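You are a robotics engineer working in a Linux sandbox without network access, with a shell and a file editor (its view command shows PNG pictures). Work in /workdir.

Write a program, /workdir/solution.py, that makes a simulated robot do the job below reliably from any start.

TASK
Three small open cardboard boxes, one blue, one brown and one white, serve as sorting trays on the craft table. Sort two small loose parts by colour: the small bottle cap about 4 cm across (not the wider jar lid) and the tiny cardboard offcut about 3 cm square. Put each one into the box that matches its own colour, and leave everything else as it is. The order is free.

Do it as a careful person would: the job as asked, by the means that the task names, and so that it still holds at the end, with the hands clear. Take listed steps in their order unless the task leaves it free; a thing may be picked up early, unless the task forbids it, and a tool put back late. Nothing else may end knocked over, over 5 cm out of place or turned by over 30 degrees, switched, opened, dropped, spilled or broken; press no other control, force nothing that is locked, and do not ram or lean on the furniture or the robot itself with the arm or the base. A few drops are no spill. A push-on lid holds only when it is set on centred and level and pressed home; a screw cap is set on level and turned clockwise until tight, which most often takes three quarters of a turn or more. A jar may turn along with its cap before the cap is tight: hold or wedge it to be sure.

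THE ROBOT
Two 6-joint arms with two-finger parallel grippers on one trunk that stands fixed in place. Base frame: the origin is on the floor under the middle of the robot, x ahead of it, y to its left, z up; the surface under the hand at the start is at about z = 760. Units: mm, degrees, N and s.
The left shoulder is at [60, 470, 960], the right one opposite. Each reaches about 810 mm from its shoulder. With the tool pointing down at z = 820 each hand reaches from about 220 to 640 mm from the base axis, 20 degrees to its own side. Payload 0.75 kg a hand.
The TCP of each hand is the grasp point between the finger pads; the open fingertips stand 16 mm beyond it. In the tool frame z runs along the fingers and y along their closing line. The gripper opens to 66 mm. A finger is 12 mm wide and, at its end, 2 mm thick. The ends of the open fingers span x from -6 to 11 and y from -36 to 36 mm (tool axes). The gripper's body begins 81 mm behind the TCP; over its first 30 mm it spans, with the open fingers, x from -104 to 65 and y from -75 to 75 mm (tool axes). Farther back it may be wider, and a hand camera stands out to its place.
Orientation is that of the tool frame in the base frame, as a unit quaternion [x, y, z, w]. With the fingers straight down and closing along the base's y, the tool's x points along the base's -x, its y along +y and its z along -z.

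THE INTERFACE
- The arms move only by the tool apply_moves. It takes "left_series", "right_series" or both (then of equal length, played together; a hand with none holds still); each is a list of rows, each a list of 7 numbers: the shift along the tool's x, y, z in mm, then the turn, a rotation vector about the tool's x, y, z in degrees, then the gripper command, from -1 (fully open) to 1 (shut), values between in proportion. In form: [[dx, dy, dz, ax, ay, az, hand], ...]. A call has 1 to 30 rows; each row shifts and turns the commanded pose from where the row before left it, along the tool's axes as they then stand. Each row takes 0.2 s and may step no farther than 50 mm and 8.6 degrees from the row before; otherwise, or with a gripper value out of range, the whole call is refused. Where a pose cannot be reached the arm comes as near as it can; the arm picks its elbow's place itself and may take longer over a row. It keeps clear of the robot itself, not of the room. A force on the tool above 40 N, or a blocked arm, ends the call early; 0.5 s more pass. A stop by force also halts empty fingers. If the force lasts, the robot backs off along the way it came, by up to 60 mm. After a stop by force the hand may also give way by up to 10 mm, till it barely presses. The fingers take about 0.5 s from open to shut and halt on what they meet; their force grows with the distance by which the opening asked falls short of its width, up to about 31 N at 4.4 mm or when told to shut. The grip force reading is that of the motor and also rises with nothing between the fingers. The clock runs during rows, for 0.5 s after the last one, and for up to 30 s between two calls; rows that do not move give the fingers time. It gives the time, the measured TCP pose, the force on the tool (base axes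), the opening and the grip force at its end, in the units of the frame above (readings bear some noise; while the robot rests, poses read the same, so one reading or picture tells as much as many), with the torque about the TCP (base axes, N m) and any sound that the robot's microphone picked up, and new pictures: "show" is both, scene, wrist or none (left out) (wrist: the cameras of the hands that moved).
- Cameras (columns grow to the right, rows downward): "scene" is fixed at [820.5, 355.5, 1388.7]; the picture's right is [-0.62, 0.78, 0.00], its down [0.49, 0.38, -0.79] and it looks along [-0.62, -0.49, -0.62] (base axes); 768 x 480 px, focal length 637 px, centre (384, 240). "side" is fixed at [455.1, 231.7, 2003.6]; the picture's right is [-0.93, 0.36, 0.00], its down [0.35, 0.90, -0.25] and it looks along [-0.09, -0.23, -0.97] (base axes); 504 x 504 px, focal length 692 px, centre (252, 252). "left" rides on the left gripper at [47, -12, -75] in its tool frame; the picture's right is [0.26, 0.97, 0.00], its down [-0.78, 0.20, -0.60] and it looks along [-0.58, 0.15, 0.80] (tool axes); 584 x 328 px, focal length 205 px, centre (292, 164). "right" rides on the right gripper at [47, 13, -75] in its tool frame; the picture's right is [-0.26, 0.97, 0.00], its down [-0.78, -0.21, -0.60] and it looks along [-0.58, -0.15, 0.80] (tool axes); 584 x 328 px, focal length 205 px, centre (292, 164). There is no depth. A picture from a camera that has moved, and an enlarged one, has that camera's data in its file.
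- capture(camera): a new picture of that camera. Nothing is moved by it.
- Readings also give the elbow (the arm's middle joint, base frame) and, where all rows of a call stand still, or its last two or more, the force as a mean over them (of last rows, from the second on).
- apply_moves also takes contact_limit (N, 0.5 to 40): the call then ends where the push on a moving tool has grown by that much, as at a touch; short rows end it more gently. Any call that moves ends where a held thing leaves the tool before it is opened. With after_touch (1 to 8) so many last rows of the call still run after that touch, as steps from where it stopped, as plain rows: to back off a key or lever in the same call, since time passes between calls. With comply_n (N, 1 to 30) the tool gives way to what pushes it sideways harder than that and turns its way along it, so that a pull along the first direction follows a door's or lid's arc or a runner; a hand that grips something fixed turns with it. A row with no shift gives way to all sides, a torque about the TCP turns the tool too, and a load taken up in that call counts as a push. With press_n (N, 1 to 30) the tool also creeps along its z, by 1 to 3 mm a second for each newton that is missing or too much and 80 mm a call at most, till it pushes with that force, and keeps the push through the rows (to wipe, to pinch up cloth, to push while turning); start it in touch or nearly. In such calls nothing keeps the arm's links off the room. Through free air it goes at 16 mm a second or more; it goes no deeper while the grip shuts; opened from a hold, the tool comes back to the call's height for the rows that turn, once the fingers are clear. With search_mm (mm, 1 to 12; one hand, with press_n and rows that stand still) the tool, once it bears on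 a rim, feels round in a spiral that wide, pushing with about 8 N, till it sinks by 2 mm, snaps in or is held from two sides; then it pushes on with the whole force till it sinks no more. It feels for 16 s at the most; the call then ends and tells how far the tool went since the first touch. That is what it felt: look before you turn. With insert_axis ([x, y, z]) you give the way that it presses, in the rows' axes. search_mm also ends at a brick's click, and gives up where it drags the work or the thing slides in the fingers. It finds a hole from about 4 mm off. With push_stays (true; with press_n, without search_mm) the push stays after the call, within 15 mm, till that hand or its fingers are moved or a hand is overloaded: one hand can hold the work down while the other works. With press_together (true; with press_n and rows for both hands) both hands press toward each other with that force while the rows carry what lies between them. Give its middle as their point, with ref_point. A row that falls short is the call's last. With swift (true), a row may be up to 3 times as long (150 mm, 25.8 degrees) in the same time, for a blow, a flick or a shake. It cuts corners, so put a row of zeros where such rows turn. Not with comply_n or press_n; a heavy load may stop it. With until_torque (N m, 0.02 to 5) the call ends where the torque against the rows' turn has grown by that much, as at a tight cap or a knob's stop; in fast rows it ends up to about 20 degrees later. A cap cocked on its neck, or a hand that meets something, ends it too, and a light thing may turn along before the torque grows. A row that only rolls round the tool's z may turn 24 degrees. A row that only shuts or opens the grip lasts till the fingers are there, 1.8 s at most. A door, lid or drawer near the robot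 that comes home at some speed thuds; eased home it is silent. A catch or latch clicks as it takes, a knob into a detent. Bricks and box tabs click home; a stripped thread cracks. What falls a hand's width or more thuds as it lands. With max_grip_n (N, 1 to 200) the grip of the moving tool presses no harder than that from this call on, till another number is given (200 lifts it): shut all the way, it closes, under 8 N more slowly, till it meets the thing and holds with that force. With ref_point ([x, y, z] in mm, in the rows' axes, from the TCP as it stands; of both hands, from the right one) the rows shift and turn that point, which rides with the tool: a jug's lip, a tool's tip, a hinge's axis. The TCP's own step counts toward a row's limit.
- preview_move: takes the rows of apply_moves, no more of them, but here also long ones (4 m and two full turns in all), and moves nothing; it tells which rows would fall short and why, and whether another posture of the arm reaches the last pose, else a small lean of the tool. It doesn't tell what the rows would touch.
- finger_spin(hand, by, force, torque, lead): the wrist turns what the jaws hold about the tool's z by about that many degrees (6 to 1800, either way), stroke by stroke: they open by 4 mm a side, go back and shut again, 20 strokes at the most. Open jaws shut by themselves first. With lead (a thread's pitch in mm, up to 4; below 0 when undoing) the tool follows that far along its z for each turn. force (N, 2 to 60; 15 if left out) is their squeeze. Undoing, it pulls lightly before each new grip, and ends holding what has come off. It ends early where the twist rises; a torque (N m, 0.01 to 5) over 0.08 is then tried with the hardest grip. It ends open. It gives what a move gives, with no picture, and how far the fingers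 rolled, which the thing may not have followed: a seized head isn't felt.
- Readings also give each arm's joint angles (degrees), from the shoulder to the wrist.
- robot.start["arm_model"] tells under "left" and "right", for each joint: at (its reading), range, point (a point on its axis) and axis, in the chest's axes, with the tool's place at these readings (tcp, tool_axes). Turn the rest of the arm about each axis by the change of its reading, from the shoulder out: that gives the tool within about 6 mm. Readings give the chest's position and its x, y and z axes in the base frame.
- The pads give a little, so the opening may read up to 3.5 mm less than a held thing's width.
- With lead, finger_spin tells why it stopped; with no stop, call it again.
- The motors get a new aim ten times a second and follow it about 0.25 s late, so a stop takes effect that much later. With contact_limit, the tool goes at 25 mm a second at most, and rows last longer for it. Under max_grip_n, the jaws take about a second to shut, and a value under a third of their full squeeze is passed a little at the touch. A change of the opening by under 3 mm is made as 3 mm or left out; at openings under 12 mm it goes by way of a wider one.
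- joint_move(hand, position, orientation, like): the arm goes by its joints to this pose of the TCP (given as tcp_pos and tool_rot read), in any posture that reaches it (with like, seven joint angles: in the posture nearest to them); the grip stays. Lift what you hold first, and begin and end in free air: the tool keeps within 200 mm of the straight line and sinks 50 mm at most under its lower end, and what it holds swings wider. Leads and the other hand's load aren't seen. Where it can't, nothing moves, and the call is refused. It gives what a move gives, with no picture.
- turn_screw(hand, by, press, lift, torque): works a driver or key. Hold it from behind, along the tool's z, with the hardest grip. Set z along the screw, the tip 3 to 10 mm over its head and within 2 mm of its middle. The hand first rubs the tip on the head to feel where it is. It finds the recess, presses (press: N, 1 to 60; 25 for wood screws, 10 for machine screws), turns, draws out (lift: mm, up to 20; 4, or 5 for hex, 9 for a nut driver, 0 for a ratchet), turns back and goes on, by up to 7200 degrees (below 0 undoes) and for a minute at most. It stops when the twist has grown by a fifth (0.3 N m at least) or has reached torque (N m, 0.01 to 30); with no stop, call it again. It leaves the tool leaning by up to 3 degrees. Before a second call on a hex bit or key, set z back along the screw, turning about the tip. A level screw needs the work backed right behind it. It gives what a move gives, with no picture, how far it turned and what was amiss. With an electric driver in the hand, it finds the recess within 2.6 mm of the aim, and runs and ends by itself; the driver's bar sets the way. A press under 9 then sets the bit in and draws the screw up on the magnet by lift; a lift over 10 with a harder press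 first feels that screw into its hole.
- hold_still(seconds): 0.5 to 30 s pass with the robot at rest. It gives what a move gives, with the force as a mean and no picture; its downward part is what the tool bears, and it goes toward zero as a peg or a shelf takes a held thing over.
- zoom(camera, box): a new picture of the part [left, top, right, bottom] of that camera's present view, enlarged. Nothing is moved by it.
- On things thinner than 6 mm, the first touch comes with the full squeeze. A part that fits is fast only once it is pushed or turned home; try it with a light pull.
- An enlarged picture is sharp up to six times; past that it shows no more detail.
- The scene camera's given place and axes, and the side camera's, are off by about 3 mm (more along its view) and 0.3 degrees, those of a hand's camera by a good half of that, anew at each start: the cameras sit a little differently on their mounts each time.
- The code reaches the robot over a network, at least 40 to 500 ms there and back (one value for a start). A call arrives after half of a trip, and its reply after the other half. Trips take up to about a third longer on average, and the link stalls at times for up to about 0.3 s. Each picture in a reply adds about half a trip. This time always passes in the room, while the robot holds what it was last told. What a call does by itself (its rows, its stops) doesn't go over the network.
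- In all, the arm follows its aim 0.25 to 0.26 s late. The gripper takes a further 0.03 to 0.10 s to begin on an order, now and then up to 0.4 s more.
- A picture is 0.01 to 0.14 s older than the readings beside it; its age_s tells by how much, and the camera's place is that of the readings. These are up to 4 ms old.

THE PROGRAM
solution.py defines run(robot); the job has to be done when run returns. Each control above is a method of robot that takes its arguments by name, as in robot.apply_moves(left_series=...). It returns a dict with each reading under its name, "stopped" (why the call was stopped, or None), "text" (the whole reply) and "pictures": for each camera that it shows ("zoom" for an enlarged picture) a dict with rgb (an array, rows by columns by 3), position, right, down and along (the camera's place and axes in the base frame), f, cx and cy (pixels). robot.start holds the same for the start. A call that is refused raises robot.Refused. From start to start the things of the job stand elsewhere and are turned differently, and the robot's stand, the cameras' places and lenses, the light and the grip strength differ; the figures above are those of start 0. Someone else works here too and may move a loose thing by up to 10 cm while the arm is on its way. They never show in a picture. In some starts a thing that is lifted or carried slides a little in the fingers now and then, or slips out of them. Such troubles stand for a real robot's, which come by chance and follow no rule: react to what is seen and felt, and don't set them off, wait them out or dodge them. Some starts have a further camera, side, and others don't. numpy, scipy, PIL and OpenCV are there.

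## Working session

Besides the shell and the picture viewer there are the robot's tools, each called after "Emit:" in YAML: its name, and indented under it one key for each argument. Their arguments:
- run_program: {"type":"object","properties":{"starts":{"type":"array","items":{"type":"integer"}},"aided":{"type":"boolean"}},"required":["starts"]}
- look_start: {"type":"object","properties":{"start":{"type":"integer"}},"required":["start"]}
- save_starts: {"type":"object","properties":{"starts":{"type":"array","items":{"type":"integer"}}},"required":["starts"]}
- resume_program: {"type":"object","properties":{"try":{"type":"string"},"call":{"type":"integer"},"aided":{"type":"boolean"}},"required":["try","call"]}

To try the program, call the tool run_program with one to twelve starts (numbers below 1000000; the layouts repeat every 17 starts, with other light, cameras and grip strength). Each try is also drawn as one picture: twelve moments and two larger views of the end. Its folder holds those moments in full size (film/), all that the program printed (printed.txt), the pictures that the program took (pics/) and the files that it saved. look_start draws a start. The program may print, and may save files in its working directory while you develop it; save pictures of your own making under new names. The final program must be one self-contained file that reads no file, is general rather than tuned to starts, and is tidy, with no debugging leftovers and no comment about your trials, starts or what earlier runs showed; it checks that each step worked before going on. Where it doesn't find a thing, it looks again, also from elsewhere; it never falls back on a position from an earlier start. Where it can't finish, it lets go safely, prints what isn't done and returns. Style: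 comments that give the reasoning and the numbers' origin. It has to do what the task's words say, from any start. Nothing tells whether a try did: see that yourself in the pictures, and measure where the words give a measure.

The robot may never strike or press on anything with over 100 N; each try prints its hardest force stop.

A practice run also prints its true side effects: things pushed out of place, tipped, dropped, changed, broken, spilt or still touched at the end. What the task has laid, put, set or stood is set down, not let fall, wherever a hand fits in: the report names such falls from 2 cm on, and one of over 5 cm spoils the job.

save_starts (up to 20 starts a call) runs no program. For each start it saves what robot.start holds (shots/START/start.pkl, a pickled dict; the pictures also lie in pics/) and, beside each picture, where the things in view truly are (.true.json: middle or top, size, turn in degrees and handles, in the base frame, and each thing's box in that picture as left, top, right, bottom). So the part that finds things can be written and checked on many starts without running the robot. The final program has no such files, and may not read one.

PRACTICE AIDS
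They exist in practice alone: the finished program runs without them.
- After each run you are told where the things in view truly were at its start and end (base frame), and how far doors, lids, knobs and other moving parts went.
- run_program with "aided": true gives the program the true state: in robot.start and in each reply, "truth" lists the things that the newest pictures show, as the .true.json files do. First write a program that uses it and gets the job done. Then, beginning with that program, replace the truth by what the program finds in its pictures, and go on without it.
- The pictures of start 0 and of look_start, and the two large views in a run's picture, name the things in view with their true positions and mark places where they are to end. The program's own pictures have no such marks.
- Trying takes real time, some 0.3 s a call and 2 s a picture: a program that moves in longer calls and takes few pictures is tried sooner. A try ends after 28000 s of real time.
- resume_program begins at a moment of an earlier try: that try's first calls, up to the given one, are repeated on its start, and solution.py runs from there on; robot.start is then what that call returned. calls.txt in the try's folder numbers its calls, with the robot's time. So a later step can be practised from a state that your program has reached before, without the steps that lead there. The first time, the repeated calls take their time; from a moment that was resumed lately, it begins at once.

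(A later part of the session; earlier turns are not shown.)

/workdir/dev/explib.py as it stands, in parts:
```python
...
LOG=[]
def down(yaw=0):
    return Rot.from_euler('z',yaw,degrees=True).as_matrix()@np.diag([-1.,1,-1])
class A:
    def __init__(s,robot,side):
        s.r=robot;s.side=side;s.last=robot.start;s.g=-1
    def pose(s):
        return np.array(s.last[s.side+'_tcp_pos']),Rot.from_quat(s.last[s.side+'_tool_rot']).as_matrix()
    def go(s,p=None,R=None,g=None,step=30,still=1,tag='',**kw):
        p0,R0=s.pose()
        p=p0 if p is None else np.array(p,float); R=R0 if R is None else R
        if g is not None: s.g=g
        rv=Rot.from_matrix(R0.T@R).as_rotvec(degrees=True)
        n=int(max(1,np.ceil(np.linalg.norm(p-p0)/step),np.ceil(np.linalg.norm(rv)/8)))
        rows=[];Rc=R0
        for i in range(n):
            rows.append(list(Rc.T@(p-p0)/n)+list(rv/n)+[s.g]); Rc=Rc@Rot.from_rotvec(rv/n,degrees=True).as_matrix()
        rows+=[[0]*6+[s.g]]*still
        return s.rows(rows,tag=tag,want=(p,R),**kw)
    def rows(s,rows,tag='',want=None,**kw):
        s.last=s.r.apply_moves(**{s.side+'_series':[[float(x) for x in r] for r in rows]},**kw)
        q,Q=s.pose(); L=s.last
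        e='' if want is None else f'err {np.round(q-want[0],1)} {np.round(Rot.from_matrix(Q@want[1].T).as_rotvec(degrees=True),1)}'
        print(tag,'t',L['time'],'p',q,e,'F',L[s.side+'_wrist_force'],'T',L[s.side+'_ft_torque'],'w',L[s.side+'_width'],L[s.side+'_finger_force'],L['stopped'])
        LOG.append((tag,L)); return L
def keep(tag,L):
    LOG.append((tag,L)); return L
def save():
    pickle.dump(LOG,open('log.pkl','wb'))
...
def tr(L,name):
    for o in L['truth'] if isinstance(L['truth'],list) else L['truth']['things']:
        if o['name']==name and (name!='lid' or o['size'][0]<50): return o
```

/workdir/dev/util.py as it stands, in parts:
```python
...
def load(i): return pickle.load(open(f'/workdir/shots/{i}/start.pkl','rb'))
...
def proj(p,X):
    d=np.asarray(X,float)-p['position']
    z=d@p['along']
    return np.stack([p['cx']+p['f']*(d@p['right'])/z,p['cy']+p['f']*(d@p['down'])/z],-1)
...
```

Emit:
run_program:
  starts: [20]
  aided: true

```text
start 20: the program ran to its end; ended at 30 s after 30 calls; force stops 0; side effects: none; picture: runs/003_start20/film.png
truly, at the start (base frame, mm): lid middle [320.0, -100.0, 768.0], turned -90.0 degrees; blue cardboard box middle [457.0, -98.0, 785.0], turned -67.0 degrees; cardboard offcut middle [344.0, 115.0, 762.0], turned 32.0 degrees; brown cardboard box middle [425.0, 101.0, 785.0], turned -103.0 degrees; white cardboard box middle [420.0, -250.0, 795.0], turned -90.0 degrees; lid middle [535.0, 385.0, 767.0], turned -90.0 degrees; ribbed cardboard piece middle [612.0, 17.0, 766.0], turned -165.0 degrees; blue cardboard drawer middle [607.0, -376.0, 852.0], slid to 0.0 (shut 0.0, open 82.0); smooth cardboard piece middle [604.0, -9.0, 762.0], turned 179.0 degrees; white cardboard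 drawer middle [607.0, -376.0, 787.0], slid to 0.0 (shut 0.0, open 82.0)
truly, at the end (base frame, mm): lid middle [320.0, -100.0, 768.0], turned -90.0 degrees; blue cardboard box middle [457.0, -98.0, 785.0], turned -67.0 degrees; cardboard offcut middle [344.0, 115.0, 762.0], turned 32.0 degrees; brown cardboard box middle [425.0, 101.0, 785.0], turned -103.0 degrees; ribbed cardboard piece middle [612.0, 17.0, 766.0], turned -165.0 degrees; smooth cardboard piece middle [604.0, -9.0, 762.0], turned 179.0 degrees; white cardboard box middle [420.0, -250.0, 795.0], turned -90.0 degrees; lid middle [535.0, 385.0, 767.0], turned -90.0 degrees; taped cardboard square middle [684.0, 244.0, 762.0], turned -167.0 degrees; blue cardboard drawer middle [607.0, -376.0, 852.0], slid to 0.0 (shut 0.0, open 82.0); yellow cardboard drawer middle [607.0, -465.0, 852.0], slid to 0.0 (shut 0.0, open 82.0); glue jar middle [640.0, 385.0, 794.0], turned -90.0 degrees; double cardboard panel middle [746.0, 138.0, 763.0], turned -171.0 degrees; white cardboard drawer middle [607.0, -376.0, 787.0], slid to 0.0 (shut 0.0, open 82.0); cardboard drawer organiser middle [615.0, -465.0, 829.0], turned -90.0 degrees; narrow card strip middle [477.0, 524.0, 761.0], turned -94.0 degrees
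truly, parts that move: blue cardboard drawer slides from 0 (shut) to 82 (open) mm: 0 at the start, 0 to 0 on the way, 0 at the end; white cardboard drawer slides from 0 (shut) to 82 (open) mm: 0 at the start, 0 to 0 on the way, 0 at the end; yellow cardboard drawer slides from 0 (shut) to 82 (open) mm: 0 at the start, 0 to 0 on the way, 0 at the end
 tool's z of: [220.0, -120.0]
chest position: [0.1, -0.1, 960.0]
chest axes: [[1.0, 0.0, 0.0], [0.0, 1.0, 0.0], [0.0, 0.0, 1.0]]
zero t 5.2 p [381.   61.7 932.5]  F [-12.5, 18.4, -3.9] T [-0.27, -0.12, -0.02] w 65.9 0.0 None
zero t 6.3 p [381.   61.5 932.7]  F [-12.5, 16.7, -4.0] T [-0.27, -0.1, -0.02] w 65.9 0.1 None
f0_-1 t 7.8 p [380.4  60.5 930.4] err [0.4 0.5 0.4] [0.2 0.1 0.3] F [-14.0, 18.8, -4.2] T [-0.24, -0.31, -0.07] w 65.9 0.0 None
3.00 times; it has an f, cx and cy of its own (480, 768, 3) 1739.3
f0_-0.2 t 9.5 p [379.4  58.2 930.2] err [-0.6 -1.8  0.2] [-0.2  0.   0.1] F [-1.2, 0.6, 3.2] T [0.33, 0.21, 0.02] w 40.2 0.1 None
3.00 times; it has an f, cx and cy of its own (480, 768, 3) 1739.3
f0_1 t 11.2 p [379.9  58.2 929.8] err [-0.1 -1.8 -0.2] [-0.2 -0.2  0. ] F [5.3, -7.3, 5.0] T [0.27, 0.33, 0.03] w 0.0 25.7 None
3.00 times; it has an f, cx and cy of its own (480, 768, 3) 1739.3
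f-90_-0.2 t 15.0 p [379.5  59.9 929.2] err [-0.5 -0.1 -0.8] [0.2 0.1 0.2] F [2.8, -4.7, 3.6] T [0.06, 0.13, 0.05] w 40.2 0.1 None
3.00 times; it has an f, cx and cy of its own (480, 768, 3) 1739.3
f-90_-1 t 16.7 p [379.5  59.6 926.9] err [-0.5 -0.4 -3.1] [ 0.1 -0.1 -0.4] F [1.2, -3.1, 1.9] T [0.1, -0.02, 0.0] w 65.9 0.0 None
3.00 times; it has an f, cx and cy of its own (480, 768, 3) 1739.3
v(330, 115, 950) t 20.2 p [331.4 116.6 941.7] err [ 1.4  1.6 -8.3] [ 1.3  0.9 -0.3] F [13.5, -16.4, 0.6] T [0.31, 0.27, -0.02] w 65.9 0.0 None
v(330, 115, 880) t 22.0 p [332.3 113.1 896.7] err [ 2.3 -1.9 16.7] [-1.8 -1.   0.2] F [3.2, -3.3, 7.0] T [0.29, 0.24, -0.02] w 65.9 0.1 None
v(330, 115, 840) t 23.5 p [329.8 113.6 839.3] err [-0.2 -1.4 -0.7] [-0.1  0.   0.3] F [4.5, -3.0, 7.0] T [0.24, 0.28, 0.0] w 65.9 0.0 None
v(300, 115, 880) t 25.0 p [299.4 116.8 864.1] err [ -0.6   1.8 -15.9] [ 1.4  0.8 -0.1] F [10.3, -13.7, -4.5] T [-0.4, -0.15, 0.02] w 65.9 0.0 None
v(330, 115, 880) t 26.4 p [325.  117.2 883.3] err [-5.   2.2  3.3] [ 0.1  0.1 -0.2] F [-5.9, 7.8, -5.5] T [-0.24, -0.28, 0.05] w 65.9 0.0 None
v(330, 85, 880) t 27.9 p [333.5  85.5 888.9] err [3.5 0.5 8.9] [-0.9 -0.6  0.2] F [-11.1, 16.1, -1.4] T [-0.29, -0.29, -0.07] w 65.9 0.0 None
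v(330, 115, 880) t 29.4 p [329.2 112.7 868.2] err [ -0.8  -2.3 -11.8] [ 1.3  0.9 -0.2] F [11.8, -17.3, -2.3] T [0.33, 0.15, 0.02] w 65.9 0.0 None
2.00 times; it has an f, cx and cy of its own (328, 584, 3) 409.3
1.00 times; it has an f, cx and cy of its own (328, 584, 3) 204.6
1.00 times; it has an f, cx and cy of its own (480, 768, 3) 579.8
```

```bash
cd /workdir; ls runs/003_start20 runs/003_start20/pics | head -60; head -c 6000 runs/003_start20/printed.txt | cut -c1-600; cat runs/003_start20/calls.txt | cut -c1-200 | head; python3 -c "
import sys; sys.path.insert(0,'dev')
from util import *
L=dict(pickle.load(open('runs/003_start20/log.pkl','rb')))
z=[v['pictures']['zoom']['rgb'] for k,v in L.items() if k.startswith('z') and k[1] in '0-']
z=[np.clip(255*(a/255.)**0.55,0,255).astype(np.uint8) for a in z]
cv2.imwrite('dev/m0.png',np.vstack([np.hstack([z[0],z[1]]),np.hstack([z[2],z[3]])])[...,::-1])
z=[v['pictures']['left']['rgb'] for k,v in L.items() if k.startswith('v')][:3]
z2=[v['pictures']['zoom']['rgb'] for k,v in L.items() if k.startswith('zw')][:3]
cv2.imwrite('dev/m1.png',np.hstack([np.vstack(z),np.vstack(z2)])[...,::-1])
"
```

```text
runs/003_start20:
calls.txt
film
film.png
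log.pkl
pics
printed.txt
solution.py

runs/003_start20/pics:
000_left.json
000_left.png
000_right.json
000_right.png
000_scene.json
000_scene.png
000_side.json
000_side.png
002_left.json
002_left.png
002_scene.json
002_scene.png
005_left.json
005_left.png
006_zoom.json
006_zoom.png
007_left.json
007_left.png
009_zoom.json
009_zoom.png
010_left.json
010_left.png
011_zoom.json
011_zoom.png
012_left.json
012_left.png
014_zoom.json
014_zoom.png
015_left.json
015_left.png
016_zoom.json
016_zoom.png
017_left.json
017_left.png
019_zoom.json
019_zoom.png
020_left.json
020_left.png
021_zoom.json
021_zoom.png
022_left.json
022_left.png
023_zoom.json
023_zoom.png
024_left.json
024_left.png
025_zoom.json
025_zoom.png
026_left.json
026_left.png
[{'name': 'lid', 'centre': [320.0, -100.0, 768.0], 'size': [34.0, 34.0, 16.0], 'yaw': -90.0, 'tilt': 0, 'foot_top_z': [760.0, 776.0]}, {'name': 'blue cardboard box', 'centre': [457.0, -98.0, 785.0], 'size': [100.0, 80.0, 50.0], 'yaw': -67.0, 'tilt': 0, 'foot_top_z': [760.0, 810.0]}, {'name': 'cardboard offcut', 'centre': [344.0, 115.0, 762.0], 'size': [31.0, 32.0, 4.0], 'yaw': 32.0, 'tilt': 0, 'foot_top_z': [760.0, 764.0]}, {'name': 'brown cardboard box', 'centre': [425.0, 101.0, 785.0], 'size': [100.0, 80.0, 50.0], 'yaw': -103.0, 'tilt': 0, 'foot_top_z': [760.0, 810.0]}, {'name': 'white cardb
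park t 2.2 p [ 302.7 -327.6 1098.1] err [ 2.7  2.4 -1.9] [0.1 0.3 0.2] F [11.4, 7.2, 6.6] T [0.07, -0.36, -0.07] w 65.9 0.0 None
time: 2.2
left_tcp_pos: [321.2, 149.7, 1020.6]
left_tool_rot: [0.001, 1.0, 0.006, -0.004]
left_wrist_force: [0.1, 0.8, 0.0]
left_ft_torque: [-0.22, -0.08, -0.06]
left_width: 65.9
left_finger_force: 0.1
left_joint angles: [50.8, 11.3, 0.0, 83.0, -0.1, 86.6, 50.7]
left_elbow: [133.9, 379.0, 1242.9]
right_tcp_pos: [302.7, -327.6, 1098.1]
right_tool_rot: [-0.002, 1.0, 0.001, -0.003]
right_wrist_force: [11.4, 7.2, 6.6]
right_ft_torque: [0.07, -0.36, -0.07]
right_width: 65.9
right_finger_force: 0.0
right_joint angles: [30.2, -14.3, 0.0, 98.0, 0.3, 96.4, 29.9]
right_elbow: [45.9, -478.0, 1264.9]
right joints allow a turn about the tool's z of: [140.0, -200.0]
chest position: [0.1, -0.1, 960.0]
chest axes: [[1.0, 0.0, 0.0], [0.0, 1.0, 0.0], [0.0, 0.0, 1.0]]
a t 4.1 p [380.9  62.  932.3] err [0.9 2.  2.3] [ 0.   0.  -0.1] F [-14.5, 20.0, -5.4] T [-0.26, -0.09, -0.04] w 65.9 0.0 None
time: 4.1
left_tcp_pos: [380.9, 62.0, 932.3]
left_tool_rot: [0.001, 1.0, 0.0, 0.0]
left_wrist_force: [-14.5, 20.0, -5.4]
left_ft_torque: [-0.26, -0.09, -0.04]
left_width: 65.9
left_finger_force: 0.0
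left_joint angles: [51.8, 35.2, 0.0, 62.2, 0.0, 82.6, 51.6]
left_elbow: [197.0, 296.0, 1171.0]
right_tcp_pos: [302.4, -327.9, 1097.9]
right_tool_rot: [-0.002, 1.0, 0.001, -0.003]
right_wrist_force: [10.1, 7.0, 4.9]
right_ft_torque: [0.07, -0.34, 0.01]
right_width: 65.9
right_finger_force: 0.0
right_joint angles: [30.2, -14.3, 0.0, 98.1, 0.3, 96.5, 29.9]
right_elbow: [45.9, -478.0, 1264.9]
left joints allow a turn about the tool's z of: [220.0, -120.0]
chest position: [0.1, -0.1, 960.0]
chest axes: [[1.0, 0.0, 0.0], [0.0, 1.0, 0.0], [0.0, 0.0, 1.0]]
zero t 5.2 p [381.   61.7 932.5]  F [-12.5, 18.4, -3.9] T [-0.27, -0.12, -0.02] w 65.9 0.0 None
zero t 6.3 p [381.   61.5 932.7]  F [-12.5, 16.7, -4.0] T [-0.27, -0.1, -0.02] w 65.9 0.1 None
f0_-1 t 7.8 p [380.4  60.5 930.4] err [0.4 0.5 0.4] [0.2 0.1 0.3] F [-14.0, 18.8, -4.2] T [-0.24, -0.31, -0.07] w 65.9 0.0 None
3.00 times; it has an f, cx and cy of its own (480, 768, 3) 1739.3
f0_-0.2 t 9.5 p [379.4  58.2 930.2] err [-0.6 -1.8  0.2] [-0.2  0.   0.1] F [-1.2, 0.6, 3.2] T [0.33, 0.21, 0.02] w 40.2 0.1 None
3.00 times; it has an f, cx and cy of its own (480, 768, 3) 1739.3
f0_1 t 11.2 p [379.9  58.2 929.8] err [-0.1 -1.8 -0.2] [-0.2 -0.2  0. ] F [5.3, -7.3, 5.0] T [0.27, 0.33, 0.03] w 0.0 25.7 None
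3.00 times; it has an f, cx and cy of its own (480, 768, 3) 1739.3
f-90_-0.2 t 15.0 p [379.5  59.9 929.2] err [-0.5 -0.1 -0.8] [0.2 0.1 0.2] F [2.8, -4.7, 3.6] T [0.06, 0.13, 0.05] w 40.2 0.1 None
3.00 times; it has an f, cx and cy of its own (480, 768, 3) 1739.3
f-90_-1 t 16.7 p [379.5  59.6 926.9] err [-0.5 -0.4 -3.1] [ 0.1 -0.1 -0.4] F [1.2, -3.1, 1.9] T [0.1, -0.02, 0.0] w 65.9 0.0 None
3.00 times; it has an f, cx and cy of its own (480, 768, 3) 1739.3
v(330, 115, 950) t 20.2 p [331.4 116.6 941.7] err [ 1.4  1.6 -8.3] [ 1.3  0.9 -0.3] F [13.5, -16.4, 0.6] T [0.31, 0.27, -0.02] w 65.9 0.0 None
v(330, 115, 880) t 22.0 p [332.3 113.1 896.7] err [ 2.3 -1.9 16.7] [-1.8 -1.   0.2] F [3.2, -3.3, 7.0] T [0.29, 0.24, -0.02] w 65.9 0.1 None
v(330, 115, 840) t 23.5 p [329.8 113.6 839.3] err [-0.2 -1.4 -0.7] [-0.1  0.   0.3] F [4.5, -3.0, 7.0] T [0.24, 0.28, 0.0] w 65.9 0.0 None
v(300, 115, 880) t 25.0 p [299.4 116.8 864.1] err [ -0.6   1.8 -15.9] [ 1.4  0.8 -0.1] F [10.3, -13.7, -4.5] T [-0.4, -0.15, 0.02] w 65.9 0.0 None
v(330, 115, 880) t 26.4 p [325.  117.2 883.3] err [-5.   2.2  3.3] [ 0.1  0.1 -0.2] F [-5.9, 7.8, -5.5] T [-0.24, -0.28, 0.05] w 65.9 0.0 None
v(330, 85, 880) t 27.9 p [333.5  85.5 888.9] err [3.5 0.5 8.9] [-0.9 -0.6  0.2] F [-11.1, 16.1, -1.4] T [-0.29, -0.29, -0.07] w 65.9 0.0 None
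v(330, 115, 880) t 29.4 p [329.2 112.7 868.2] err [ -0.8  -2.3 -11.8] [ 1.3  0.9 -0.2] F [11.8, -17.3, -2.3] T [0.33, 0.15, 0.02] w 65.9 0.0 None
2.00 times; it has an f, cx and cy of its own (328, 584, 3) 409.3
1.00 times; it has an f, cx and cy of its own (328, 584, 3) 204.6
1.00 times; it has an f, cx and cy of its own (480, 768, 3) 579.8
1 2.2 s apply_moves
2 4.1 s apply_moves
3 5.2 s apply_moves
4 6.3 s apply_moves
5 7.8 s apply_moves
6 7.9 s zoom
7 9.5 s apply_moves
8 9.7 s zoom
9 11.2 s apply_moves
10 11.3 s zoom
```

View /workdir/dev/m0.png

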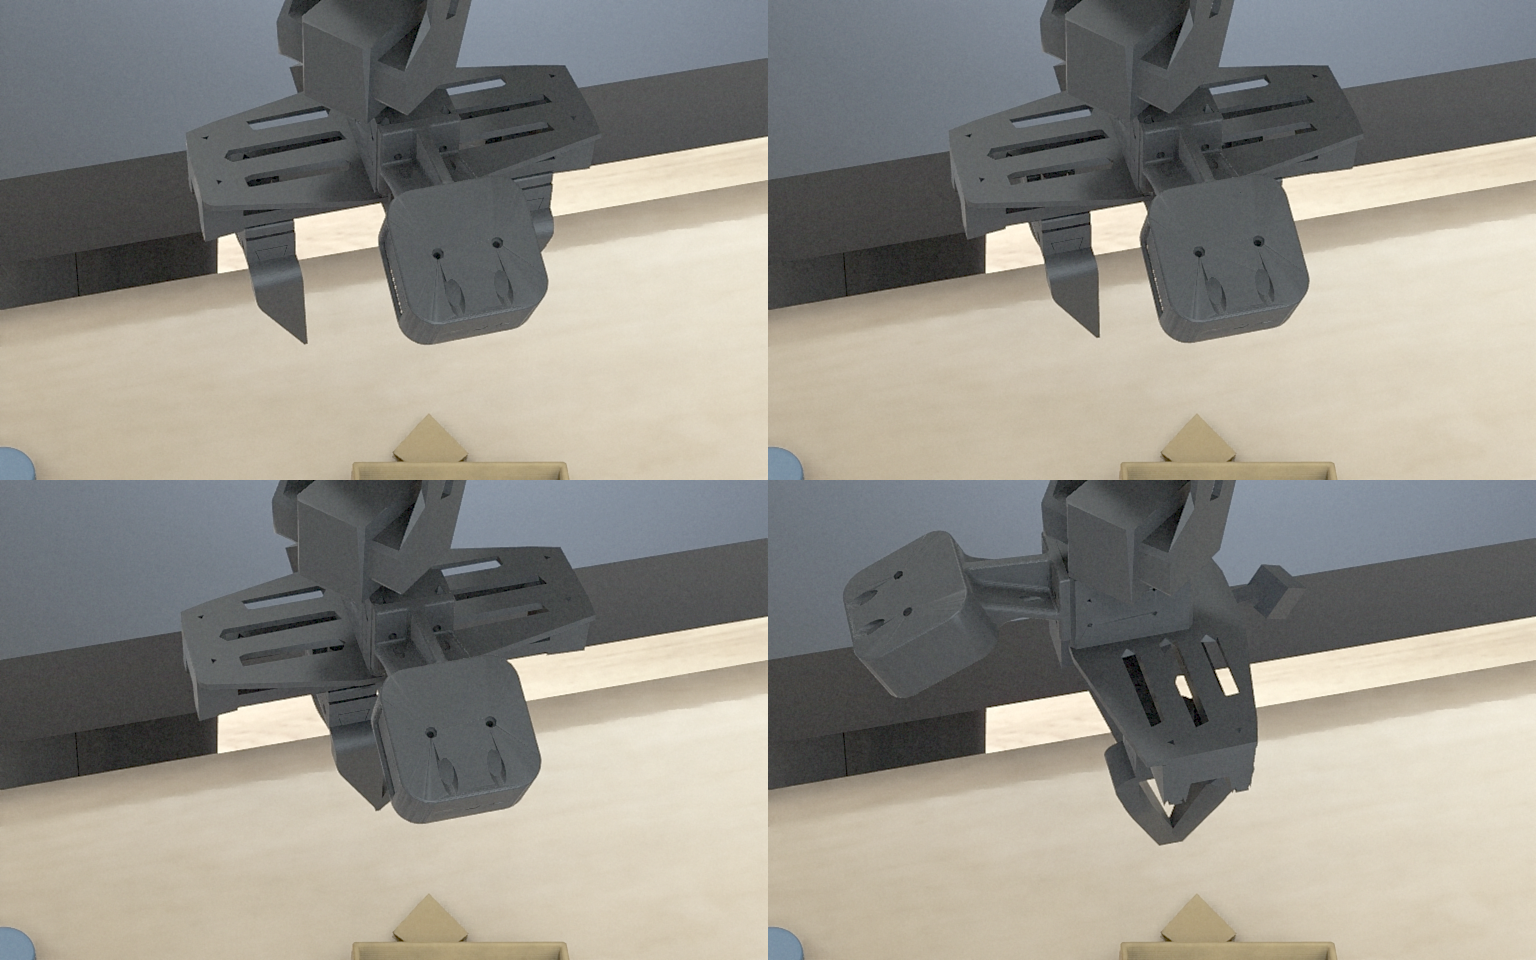

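View /workdir/dev/m1.png

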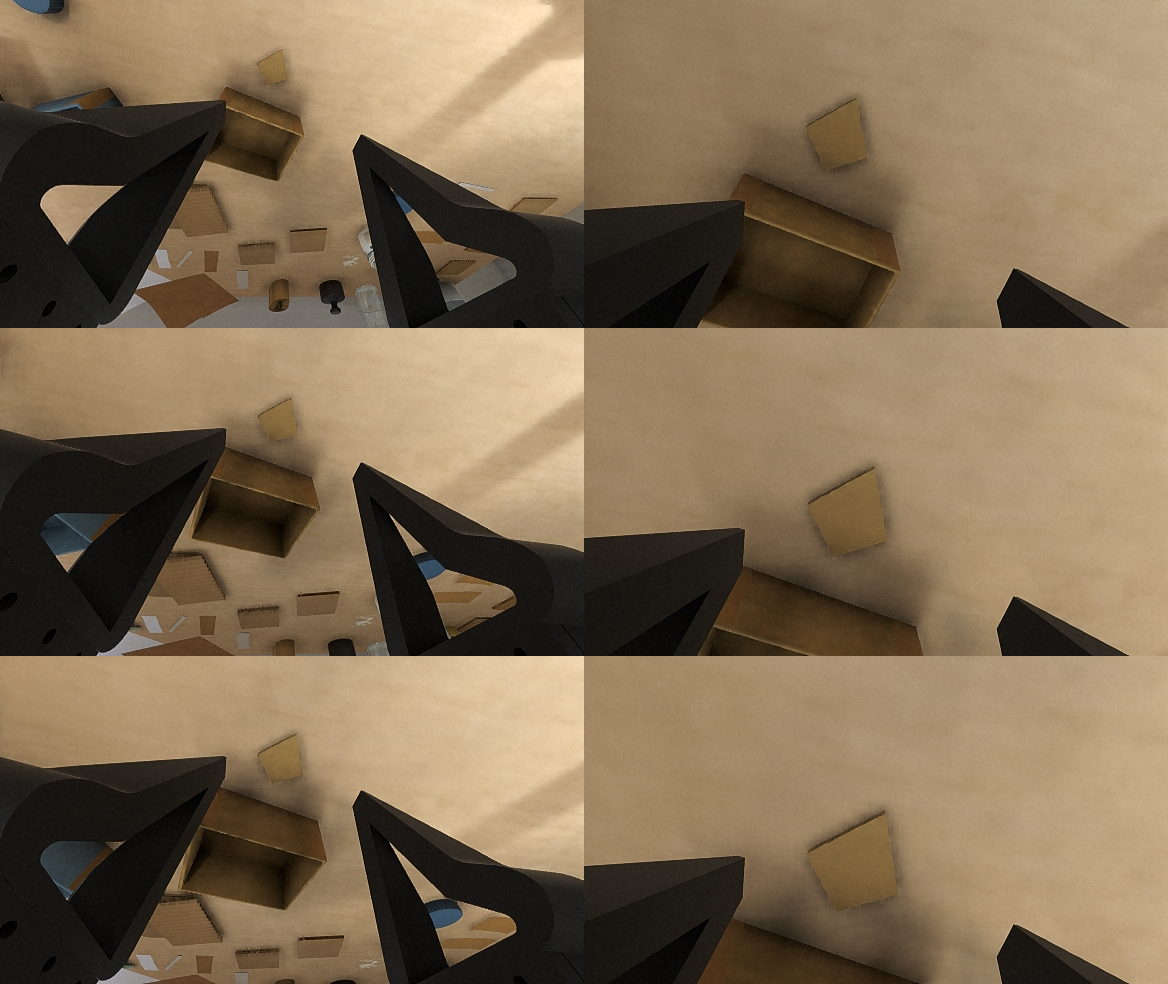

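```bash
cd /workdir; cat > dev/fing.py <<'E'
import sys; sys.path.insert(0,'dev')
from util import *
from scipy.spatial.transform import Rotation as Rot
L=dict(pickle.load(open('runs/003_start20/log.pkl','rb')))
def toolcam(r,side='left',key=None):
    p=r['pictures'][key or side]; R=Rot.from_quat(r[side+'_tool_rot']).as_matrix(); t=np.array(r[side+'_tcp_pos'])
    q=dict(p); q['position']=R.T@(p['position']-t)
    for k in('right','down','along'): q[k]=R.T@p[k]
    return q
outs=[]
for k,y in [('f0_-1',-33),('f0_-1',33)]:
    c=toolcam(L[k]); print(c['position'],c['right'],c['down'],c['along'])
    s=5
    xs=np.arange(-60,50,1/s); zs=np.arange(-80,25,1/s)
    X,Z=np.meshgrid(xs,zs); P=np.stack([X,np.full_like(X,y),Z],-1)
    u=proj(c,P).astype(np.float32)-0.5
    im=cv2.remap(np.clip(255*(c['rgb']/255.)**0.45,0,255).astype(np.uint8),u[...,0],u[...,1],cv2.INTER_CUBIC)
    for x in range(-60,50,10): cv2.line(im,((x+60)*s,0),((x+60)*s,1000),(255,0,0) if x==0 else (0,160,0),1)
    for z in range(-80,25,10): cv2.line(im,(0,(z+80)*s),(1000,(z+80)*s),(255,0,0) if z==0 else (0,160,0),1)
    outs.append(im)
p=L['z0_-1']['pictures']['zoom']
s=5
X,Y=np.meshgrid(np.arange(344-50,344+50,1/s),np.arange(115+52.5,115-52.5,-1/s))
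u=proj(p,np.stack([X,Y,np.full_like(X,764)],-1)).astype(np.float32)-0.5
outs.append(cv2.remap(p['rgb'],u[...,0],u[...,1],cv2.INTER_CUBIC))
cv2.imwrite('dev/m0.png',np.hstack(outs)[...,::-1])
print(L['zfull'].keys(), L['zfull']['truth'][:1])
E
python3 dev/fing.py
```

```text
[ 46.72980518 -12.61559378 -76.15840138] [ 2.54908744e-01  9.66958466e-01 -7.19674325e-04] [-0.77684223  0.20432014 -0.5956318 ] [-0.57584109  0.15233843  0.80327354]
[ 46.72980518 -12.61559378 -76.15840138] [ 2.54908744e-01  9.66958466e-01 -7.19674325e-04] [-0.77684223  0.20432014 -0.5956318 ] [-0.57584109  0.15233843  0.80327354]
dict_keys(['stopped', 'text', '1.00 times; it has an f, cx and cy of its own', 'truth', 'pictures']) [{'name': 'lid', 'centre': [320.0, -100.0, 768.0], 'size': [34.0, 34.0, 16.0], 'yaw': -90.0, 'tilt': 0, 'foot_top_z': [760.0, 776.0]}]
```

View /workdir/dev/m0.png

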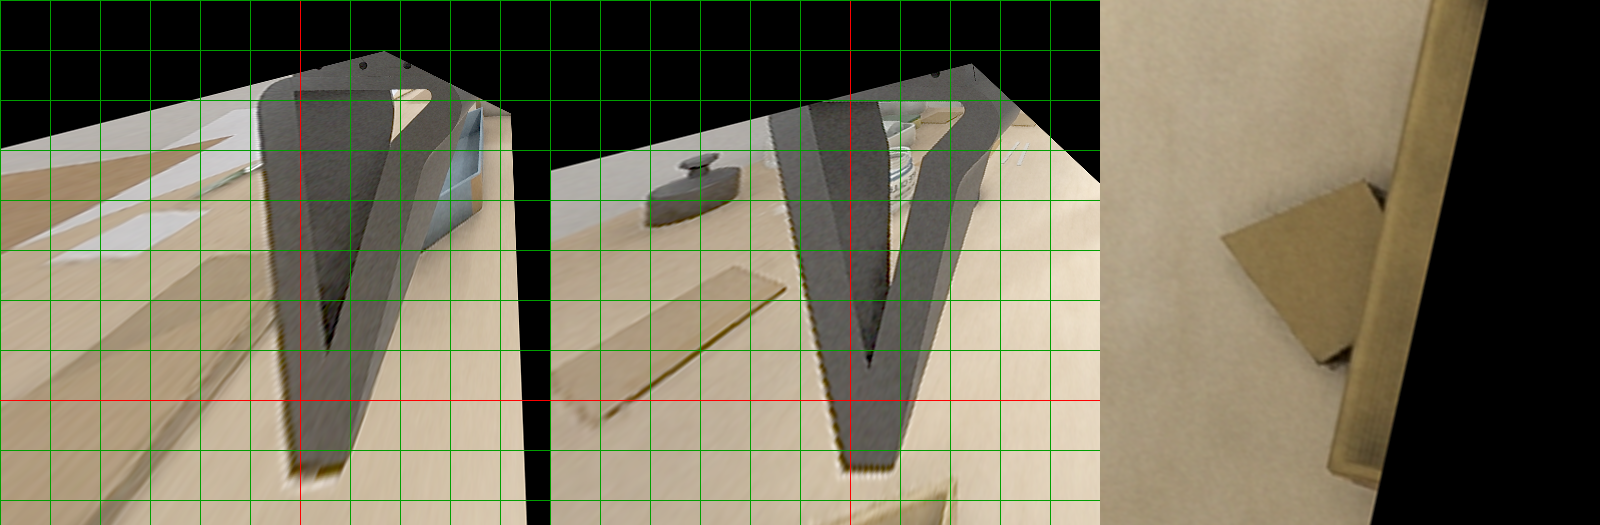

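```bash
cd /workdir; python3 - <<'E'
s=open('dev/explib.py').read()
s=s.replace("s.last=robot.start;s.g=-1","s.last=robot.start;s.g=-1;s.cp,s.cR=s.pose();s.cR=down()")
s=s.replace("""        p0,R0=s.pose()
        p=p0""","""        p0,R0=s.cp,s.cR
        p=p0""")
s=s.replace("        rows+=[[0]*6+[s.g]]*still\n","        rows+=[[0]*6+[s.g]]*still\n        s.cp,s.cR=p,R\n")
s=s.replace("LOG.append((tag,L)); return L\ndef keep","L['cmd']=(s.cp,s.cR);L['hand']=s.side;LOG.append((tag,L)); return L\ndef keep")
open('dev/explib.py','w').write(s)
E
cat dev/explib.py > solution.py; cat >> solution.py <<'E'
def zoomat(robot,cam,pic,X,half,tag):
    u=proj(pic,X); h,w=pic['rgb'].shape[:2]
    return keep(tag,robot.zoom(camera=cam,box=[int(u[0]-half),int(u[1]-half*h/w),int(u[0]+half),int(u[1]+half*h/w)]))
def run(robot):
    keep('start',robot.start)
    l=A(robot,'left'); r=A(robot,'right')
    sc=robot.start['pictures']['scene']; sd=robot.start['pictures']['side']
    r.go([300,-380,1100],down(),tag='park')
    l.go([300,380,1100],down(),tag='park')
    for n in ['cardboard offcut','brown cardboard box','blue cardboard box']:
        c=tr(robot.start,n)['centre']
        zoomat(robot,'side',sd,c,42,'zs '+n)
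        zoomat(robot,'scene',sc,c,70,'zc '+n)
    # finger profile
    P=np.array([400,120,950.])
    d=P-sc['position']; d/=np.linalg.norm(d)
    z=np.array([0,0,-1.]); z=z-d*(d@z); z/=np.linalg.norm(z)
    R1=np.stack([d,np.cross(z,d),z],1)
    R2=R1@Rot.from_euler('z',90,degrees=True).as_matrix()
    l.go(P+[0,0,60],down(),tag='x')
    for k,R in enumerate([R1,R2]):
        l.go(P,R,tag=f'prof{k}',g=-0.2)
        zoomat(robot,'scene',sc,P-R[:,2]*40,110,f'zp{k}')
    l.go(P+[0,0,60],down(),tag='x',g=-1)
    o=np.array(tr(robot.start,'cardboard offcut')['centre'])
    for p,yaw in [((380,60,1000),0),((340,60,940),0),((340,100,940),0),((380,60,940),0),((340,60,940),0),((340,60,940),-45),((340,60,940),45),((340,60,940),0),((330,60,880),0),((330,60,840),0),((330,60,810),0)]:
        l.go(p,down(yaw),tag=f'v{p}{yaw}',show='wrist')
    for z in range(805,755,-4):
        l.go((330,60,z),tag=f'd{z}',step=10)
    keep('touch',robot.capture(camera='left'))
    zoomat(robot,'scene',sc,[330,60,770],64,'ztouch')
    for z in range(761,800,4):
        l.go((330,60,z),tag=f'u{z}',step=10)
    l.go((330,60,830),tag='up');l.go((330,60,810),tag='dn')
    for y in [62,64,66,68,70,68,66,64,62,60]:
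        l.go((330,y,810),tag=f'y{y}')
    for x in [332,334,336,338,340,338,336,334,332,330]:
        l.go((x,60,810),tag=f'x{x}')
    l.go((330,60,750),tag='cl',step=5,contact_limit=5); print(l.last['text'])
    l.rows([[0]*6+[-1]]*3,tag='z')
    l.rows([[0,0,-10,0,0,0,-1]]*3,tag='up30')
    save()
E
```

```text
(no output)
```

Emit:
run_program:
  starts: [19]
  aided: true

```text
start 19: the program ran to its end; ended at 91 s after 75 calls; force stops 0; side effects: none; picture: runs/004_start19/film.png
truly, at the start (base frame, mm): lid middle [320.0, -50.0, 768.0], turned -90.0 degrees; blue cardboard box middle [481.0, -50.0, 785.0], turned -69.0 degrees; cardboard offcut middle [295.0, 64.0, 762.0], turned 133.0 degrees; brown cardboard box middle [470.0, 157.0, 785.0], turned 157.0 degrees; white cardboard box middle [420.0, -200.0, 795.0], turned -90.0 degrees; ribbed cardboard piece middle [612.0, 67.0, 766.0], turned -165.0 degrees; smooth cardboard piece middle [604.0, 41.0, 762.0], turned 179.0 degrees; lid middle [535.0, 435.0, 767.0], turned -90.0 degrees; blue cardboard drawer middle [607.0, -326.0, 852.0], slid to 0.0 (shut 0.0, open 82.0); taped cardboard square middle [684.0, 294.0, 762.0], turned -167.0 degrees; white cardboard drawer middle [607.0, -326.0, 787.0], slid to 0.0 (shut 0.0, open 82.0); glue jar middle [640.0, 435.0, 794.0], turned -90.0 degrees; double cardboard panel middle [746.0, 188.0, 763.0], turned -171.0 degrees; yellow cardboard drawer middle [607.0, -415.0, 852.0], slid to 0.0 (shut 0.0, open 82.0)
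truly, at the end (base frame, mm): lid middle [320.0, -50.0, 768.0], turned -90.0 degrees; blue cardboard box middle [481.0, -50.0, 785.0], turned -69.0 degrees; cardboard offcut middle [295.0, 64.0, 762.0], turned 133.0 degrees; brown cardboard box middle [470.0, 157.0, 785.0], turned 157.0 degrees; white cardboard box middle [420.0, -200.0, 795.0], turned -90.0 degrees; smooth cardboard piece middle [604.0, 41.0, 762.0], turned 179.0 degrees; ribbed cardboard piece middle [612.0, 67.0, 766.0], turned -165.0 degrees; yellow cardboard drawer middle [607.0, -415.0, 852.0], slid to 0.0 (shut 0.0, open 82.0); blue cardboard drawer middle [607.0, -326.0, 852.0], slid to 0.0 (shut 0.0, open 82.0); red cardboard drawer middle [607.0, -505.0, 852.0], slid to 0.0 (shut 0.0, open 82.0); cardboard drawer organiser middle [615.0, -415.0, 829.0], turned -90.0 degrees; taped cardboard square middle [684.0, 294.0, 762.0], turned -167.0 degrees; lid middle [535.0, 435.0, 767.0], turned -90.0 degrees; green cardboard drawer middle [607.0, -415.0, 787.0], slid to 0.0 (shut 0.0, open 82.0); white cardboard drawer middle [607.0, -326.0, 787.0], slid to 0.0 (shut 0.0, open 82.0); double cardboard panel middle [746.0, 188.0, 763.0], turned -171.0 degrees
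truly, parts that move: blue cardboard drawer slides from 0 (shut) to 82 (open) mm: 0 at the start, 0 to 0 on the way, 0 at the end; white cardboard drawer slides from 0 (shut) to 82 (open) mm: 0 at the start, 0 to 0 on the way, 0 at the end; yellow cardboard drawer slides from 0 (shut) to 82 (open) mm: 0 at the start, 0 to 0 on the way, 0 at the end; red cardboard drawer slides from 0 (shut) to 82 (open) mm: 0 at the start, 0 to 0 on the way, 0 at the end; green cardboard drawer slides from 0 (shut) to 82 (open) mm: 0 at the start, 0 to 0 on the way, 0 at the end
  3.6] [ 0.2 -0.2 -0.1] F [-10.1, 13.7, 2.1] T [-0.37, -0.31, -0.01] w 65.9 0.1 None
x336 t 79.5 p [334.6  60.9 813.1] err [-1.4  0.9  3.1] [ 0.2 -0.2 -0.1] F [-8.4, 12.6, 1.4] T [-0.39, -0.28, 0.01] w 65.9 0.1 None
x338 t 80.6 p [336.7  61.1 813.7] err [-1.3  1.1  3.7] [ 0.2 -0.2  0. ] F [-9.8, 13.5, 1.8] T [-0.37, -0.3, 0.03] w 65.9 0.1 None
x340 t 81.7 p [339.   61.1 813.6] err [-1.   1.1  3.6] [ 0.2 -0.2  0. ] F [-10.7, 15.3, 0.5] T [-0.33, -0.31, -0.02] w 65.9 0.0 None
x338 t 82.7 p [339.2  61.1 813.6] err [1.2 1.1 3.6] [ 0.2 -0.2  0. ] F [-3.8, 5.4, 1.9] T [-0.22, -0.16, -0.07] w 65.9 0.0 None
x336 t 83.8 p [338.1  61.  813.3] err [2.1 1.  3.3] [ 0.3 -0.1 -0.1] F [2.4, -3.1, 4.6] T [0.26, 0.07, -0.11] w 65.9 0.1 None
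x334 t 84.9 p [335.7  62.  811.5] err [1.7 2.  1.5] [ 0.6  0.1 -0.1] F [4.6, -5.2, 2.9] T [0.4, 0.23, -0.04] w 65.9 0.1 None
x332 t 85.9 p [333.3  63.4 809. ] err [ 1.3  3.4 -1. ] [ 0.8  0.3 -0.1] F [5.5, -6.1, 1.8] T [0.43, 0.19, -0.04] w 65.9 0.0 None
x330 t 87.0 p [330.4  62.7 807.9] err [ 0.4  2.7 -2.1] [ 0.9  0.3 -0.1] F [5.9, -7.5, 0.6] T [0.4, 0.24, -0.04] w 65.9 0.0 None
cl t 88.5 p [331.3  61.6 801.3] err [ 1.3  1.6 51.3] [ 0.2 -0.2 -0.2] F [-0.3, 0.5, -3.5] T [-0.41, -0.16, 0.0] w 65.9 0.0 stopped in row 4 (left hand): the force on the tool changed by as much as was asked; the commanded pose now lies on the row's line, as far along as the tool got
time: 88.5
left_tcp_pos: [331.3, 61.6, 801.3]
left_tool_rot: [0.002, 1.0, 0.002, 0.002]
left_wrist_force: [-0.3, 0.5, -3.5]
left_ft_torque: [-0.41, -0.16, 0.0]
left_width: 65.9
left_finger_force: 0.0
left_joint angles: [56.5, 38.8, 0.0, 82.4, -0.3, 59.0, 56.5]
left_elbow: [189.0, 274.0, 1156.0]
right_tcp_pos: [299.8, -380.3, 1102.6]
right_tool_rot: [0.001, 1.0, 0.001, -0.007]
right_wrist_force: [1.2, 1.7, 2.9]
right_ft_torque: [-0.16, 0.24, -0.03]
right_width: 65.9
right_finger_force: 0.0
right_joint angles: [20.2, -18.5, 0.0, 101.1, 0.4, 98.2, 20.3]
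right_elbow: [24.0, -482.9, 1263.1]
left joints allow a turn about the tool's z of: [230.0, -110.0]
chest position: [0.0, 0.0, 959.8]
chest axes: [[1.0, 0.0, 0.0], [0.0, 1.0, 0.0], [0.0, 0.0, 1.0]]
stopped in row 4 (left hand): the force on the tool changed by as much as was asked; the commanded pose now lies on the row's line, as far along as the tool got
z t 89.8 p [331.3  61.6 801.5]  F [0.0, 1.5, -3.7] T [-0.41, -0.15, -0.01] w 65.9 0.0 None
up30 t 91.0 p [328.7  65.9 820.1]  F [1.0, -0.7, -9.2] T [-0.39, -0.19, 0.04] w 65.9 0.1 None
```

```bash
cd /workdir; head -62 runs/004_start19/printed.txt | sed 's/ w 6.*//; s/ T \[.*//' | cut -c1-130; python3 -c "
import sys; sys.path.insert(0,'dev')
from util import *
L=dict(pickle.load(open('runs/004_start19/log.pkl','rb')))
g=lambda k:L[k]['pictures']['zoom']['rgb']
z=[np.clip(255*(g(k)/255.)**0.6,0,255).astype(np.uint8) for k in ('zp0','zp1')]
row=np.hstack([g('zs cardboard offcut'),g('zs brown cardboard box'),g('zs blue cardboard box')]); row=np.pad(row,((0,0),(0,1536-row.shape[1]),(0,0)))
cv2.imwrite('dev/m0.png',np.vstack([np.hstack(z),row,np.hstack([g('zc brown cardboard box'),g('ztouch')])])[...,::-1])
"
```

```text
park t 2.9 p [ 302.9 -378.4 1100.9] err [2.9 1.6 0.9] [-0.1  1.   0. ] F [10.6, 6.2, 5.6]
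park t 5.4 p [ 303.7  378.3 1099.7] err [ 3.7 -1.7 -0.3] [ 0.   0.5 -0.1] F [10.8, -5.7, 4.7]
x t 9.7 p [ 400.6  122.6 1013.7] err [0.6 2.6 3.7] [0.2 0.1 0. ] F [-13.4, 15.1, -7.3]
prof0 t 12.0 p [401.5 121.9 941.3] err [ 1.5  1.9 -8.7] [1.5 0.8 0.5] F [6.6, -12.2, -3.6]
prof1 t 15.6 p [400.4 120.9 941.6] err [ 0.4  0.9 -8.4] [1.2 0.7 0.2] F [7.5, -13.0, -4.0]
x t 19.6 p [ 397.8  119.8 1013.3] err [-2.2 -0.2  3.3] [ 0.3 -0.1 -0.5] F [-15.3, 13.4, -7.8]
v(380, 60, 1000)0 t 21.0 p [ 379.2   63.2 1002.4] err [-0.8  3.2  2.4] [ 0.3 -0.2 -0.1] F [-14.1, 19.3, -7.5]
v(340, 60, 940)0 t 22.6 p [340.9  62.6 926.7] err [  0.9   2.6 -13.3] [ 2.1  1.  -0.1] F [13.8, -19.4, 0.3]
v(340, 100, 940)0 t 23.9 p [338.3  99.9 928.7] err [ -1.7  -0.1 -11.3] [ 1.8  1.1 -0.1] F [12.3, -16.5, -0.1]
v(380, 60, 940)0 t 25.2 p [379.1  60.5 943.7] err [-0.9  0.5  3.7] [ 0.3 -0.2 -0.1] F [-14.2, 16.8, -3.3]
v(340, 60, 940)0 t 26.6 p [341.8  62.2 925.8] err [  1.8   2.2 -14.2] [ 2.1  1.1 -0.1] F [14.3, -19.6, 0.4]
v(340, 60, 940)-45 t 28.7 p [340.8  62.4 925. ] err [  0.8   2.4 -15. ] [2.  1.2 0.3] F [13.4, -19.2, -1.2]
v(340, 60, 940)45 t 32.3 p [339.9  61.7 925.9] err [ -0.1   1.7 -14.1] [ 1.9  1.2 -0.3] F [6.2, -10.5, -2.6]
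v(340, 60, 940)0 t 34.4 p [339.6  62.1 926.6] err [ -0.4   2.1 -13.4] [1.9 1.1 0.5] F [1.3, 0.0, -6.5]
v(330, 60, 880)0 t 35.9 p [331.3  62.4 884.3] err [1.3 2.4 4.3] [ 0.3 -0.1 -0.1] F [3.1, -2.1, 4.6]
v(330, 60, 840)0 t 37.3 p [331.2  61.8 847.7] err [1.2 1.8 7.7] [ 0.  -0.2 -0.1] F [1.9, -2.8, 6.3]
v(330, 60, 810)0 t 38.5 p [331.5  61.3 818. ] err [1.5 1.3 8. ] [ 0.  -0.2 -0.1] F [0.5, -1.4, 6.1]
d805 t 39.6 p [331.7  61.  812.5] err [1.7 1.  7.5] [ 0.  -0.2 -0.1] F [1.6, -3.4, 5.4]
d801 t 40.8 p [331.4  61.3 807.6] err [1.4 1.3 6.6] [ 0.1 -0.1 -0.1] F [0.2, 1.2, 5.7]
d797 t 41.9 p [331.6  60.6 804.6] err [1.6 0.6 7.6] [ 0.  -0.2 -0.2] F [1.6, -2.4, 5.7]
d793 t 43.0 p [331.8  60.6 800.7] err [1.8 0.6 7.7] [ 0.  -0.2 -0.2] F [-0.2, 0.7, 6.1]
d789 t 44.0 p [331.8  60.3 796.9] err [1.8 0.3 7.9] [ 0.  -0.2 -0.2] F [0.1, 0.3, 5.3]
d785 t 45.1 p [331.8  60.3 792.6] err [1.8 0.3 7.6] [ 0.1 -0.2 -0.2] F [1.0, -1.0, 5.8]
d781 t 46.1 p [331.6  60.6 787.9] err [1.6 0.6 6.9] [ 0.  -0.2 -0.2] F [1.1, -2.4, 4.8]
d777 t 47.2 p [331.5  60.5 784.1] err [1.5 0.5 7.1] [ 0.  -0.2 -0.2] F [0.6, 0.4, 5.0]
d773 t 48.3 p [331.6  60.6 779.6] err [1.6 0.6 6.6] [ 0.1 -0.2 -0.2] F [1.3, 0.3, 5.2]
d769 t 49.3 p [331.7  60.4 778.8] err [1.7 0.4 9.8] [ 0.  -0.2 -0.2] F [-0.2, 1.0, 12.0]
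d765 t 50.4 p [331.8  60.3 778.8] err [ 1.8  0.3 13.8] [ 0.  -0.3 -0.1] F [-1.1, 3.3, 18.5]
d761 t 51.4 p [331.8  60.3 778.8] err [ 1.8  0.3 17.8] [ 0.  -0.3 -0.1] F [-3.1, 4.5, 24.9]
d757 t 52.5 p [331.9  60.3 778.8] err [ 1.9  0.3 21.8] [ 0.  -0.3 -0.1] F [-5.4, 8.0, 30.1]
u761 t 54.0 p [331.9  60.3 778.8] err [ 1.9  0.3 17.8] [ 0.  -0.3  0. ] F [-1.6, 3.6, 24.6]
u765 t 55.1 p [331.9  60.3 778.8] err [ 1.9  0.3 13.8] [ 0.  -0.3  0. ] F [-5.5, 6.6, 19.3]
u769 t 56.1 p [331.8  60.4 778.8] err [1.8 0.4 9.8] [ 0.  -0.3  0. ] F [0.8, -0.8, 14.2]
u773 t 57.2 p [331.8  60.4 778.8] err [1.8 0.4 5.8] [ 0.  -0.3  0. ] F [-1.8, 4.0, 7.2]
u777 t 58.2 p [331.6  60.6 778.8] err [1.6 0.6 1.8] [ 0.1 -0.3 -0.1] F [-2.2, 2.7, 1.0]
u781 t 59.3 p [330.2  62.7 779. ] err [ 0.2  2.7 -2. ] [ 0.7  0.1 -0.1] F [-3.4, 5.9, -0.6]
u785 t 60.4 p [329.5  63.7 779.1] err [-0.5  3.7 -5.9] [ 1.   0.3 -0.1] F [-1.1, 1.3, -2.6]
u789 t 61.4 p [328.5  65.3 779.3] err [-1.5  5.3 -9.7] [ 1.4  0.6 -0.1] F [1.4, -2.1, -4.4]
u793 t 62.5 p [327.7  66.6 779.7] err [ -2.3   6.6 -13.3] [ 1.9  0.9 -0.1] F [1.3, -3.2, -7.7]
u797 t 63.5 p [327.1  67.2 780.8] err [ -2.9   7.2 -16.2] [2.1 1.  0. ] F [4.2, -6.2, -8.0]
up t 64.8 p [326.8  68.  812.5] err [ -3.2   8.  -17.5] [2.3 1.1 0. ] F [0.6, -0.4, -9.9]
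dn t 65.8 p [330.7  61.7 812.2] err [0.7 1.7 2.2] [ 0.5  0.  -0.1] F [3.5, -3.9, 3.8]
y62 t 66.9 p [329.4  63.8 809.9] err [-0.6  1.8 -0.1] [ 0.7  0.1 -0.1] F [4.5, -7.3, 1.6]
y64 t 68.0 p [329.   65.2 808.2] err [-1.   1.2 -1.8] [ 0.8  0.2 -0.1] F [3.9, -6.1, 1.4]
y66 t 69.0 p [328.1  67.7 805.8] err [-1.9  1.7 -4.2] [ 1.   0.5 -0.1] F [5.8, -9.6, -0.7]
y68 t 70.1 p [327.7  69.4 804.6] err [-2.3  1.4 -5.4] [ 1.1  0.5 -0.1] F [6.1, -11.1, -0.9]
y70 t 71.1 p [327.5  73.2 801.7] err [-2.5  3.2 -8.3] [ 1.6  0.7 -0.1] F [7.4, -12.5, -3.4]
y68 t 72.2 p [327.6  73.1 801.9] err [-2.4  5.1 -8.1] [ 1.6  0.7 -0.1] F [-0.8, 0.3, -2.2]
y66 t 73.2 p [328.6  70.9 803.8] err [-1.4  4.9 -6.2] [ 1.1  0.5 -0.1] F [-4.1, 7.1, -3.2]
y64 t 74.3 p [330.1  68.5 806.2] err [ 0.1  4.5 -3.8] [ 0.9  0.2 -0.1] F [-4.3, 9.3, -1.9]
y62 t 75.3 p [329.6  66.3 808.1] err [-0.4  4.3 -1.9] [ 0.8  0.2 -0.1] F [-6.0, 10.8, -2.0]
y60 t 76.4 p [330.3  63.3 810.5] err [0.3 3.3 0.5] [ 0.5  0.  -0.1] F [-8.1, 12.9, -0.8]
x332 t 77.5 p [330.9  62.1 811.8] err [-1.1  2.1  1.8] [ 0.3 -0.1 -0.1] F [-8.4, 13.3, 1.6]
x334 t 78.5 p [332.7  61.1 813.6] err [-1.3  1.1  3.6] [ 0.2 -0.2 -0.1] F [-10.1, 13.7, 2.1]
x336 t 79.5 p [334.6  60.9 813.1] err [-1.4  0.9  3.1] [ 0.2 -0.2 -0.1] F [-8.4, 12.6, 1.4]
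x338 t 80.6 p [336.7  61.1 813.7] err [-1.3  1.1  3.7] [ 0.2 -0.2  0. ] F [-9.8, 13.5, 1.8]
x340 t 81.7 p [339.   61.1 813.6] err [-1.   1.1  3.6] [ 0.2 -0.2  0. ] F [-10.7, 15.3, 0.5]
x338 t 82.7 p [339.2  61.1 813.6] err [1.2 1.1 3.6] [ 0.2 -0.2  0. ] F [-3.8, 5.4, 1.9]
x336 t 83.8 p [338.1  61.  813.3] err [2.1 1.  3.3] [ 0.3 -0.1 -0.1] F [2.4, -3.1, 4.6]
x334 t 84.9 p [335.7  62.  811.5] err [1.7 2.  1.5] [ 0.6  0.1 -0.1] F [4.6, -5.2, 2.9]
x332 t 85.9 p [333.3  63.4 809. ] err [ 1.3  3.4 -1. ] [ 0.8  0.3 -0.1] F [5.5, -6.1, 1.8]
x330 t 87.0 p [330.4  62.7 807.9] err [ 0.4  2.7 -2.1] [ 0.9  0.3 -0.1] F [5.9, -7.5, 0.6]
```

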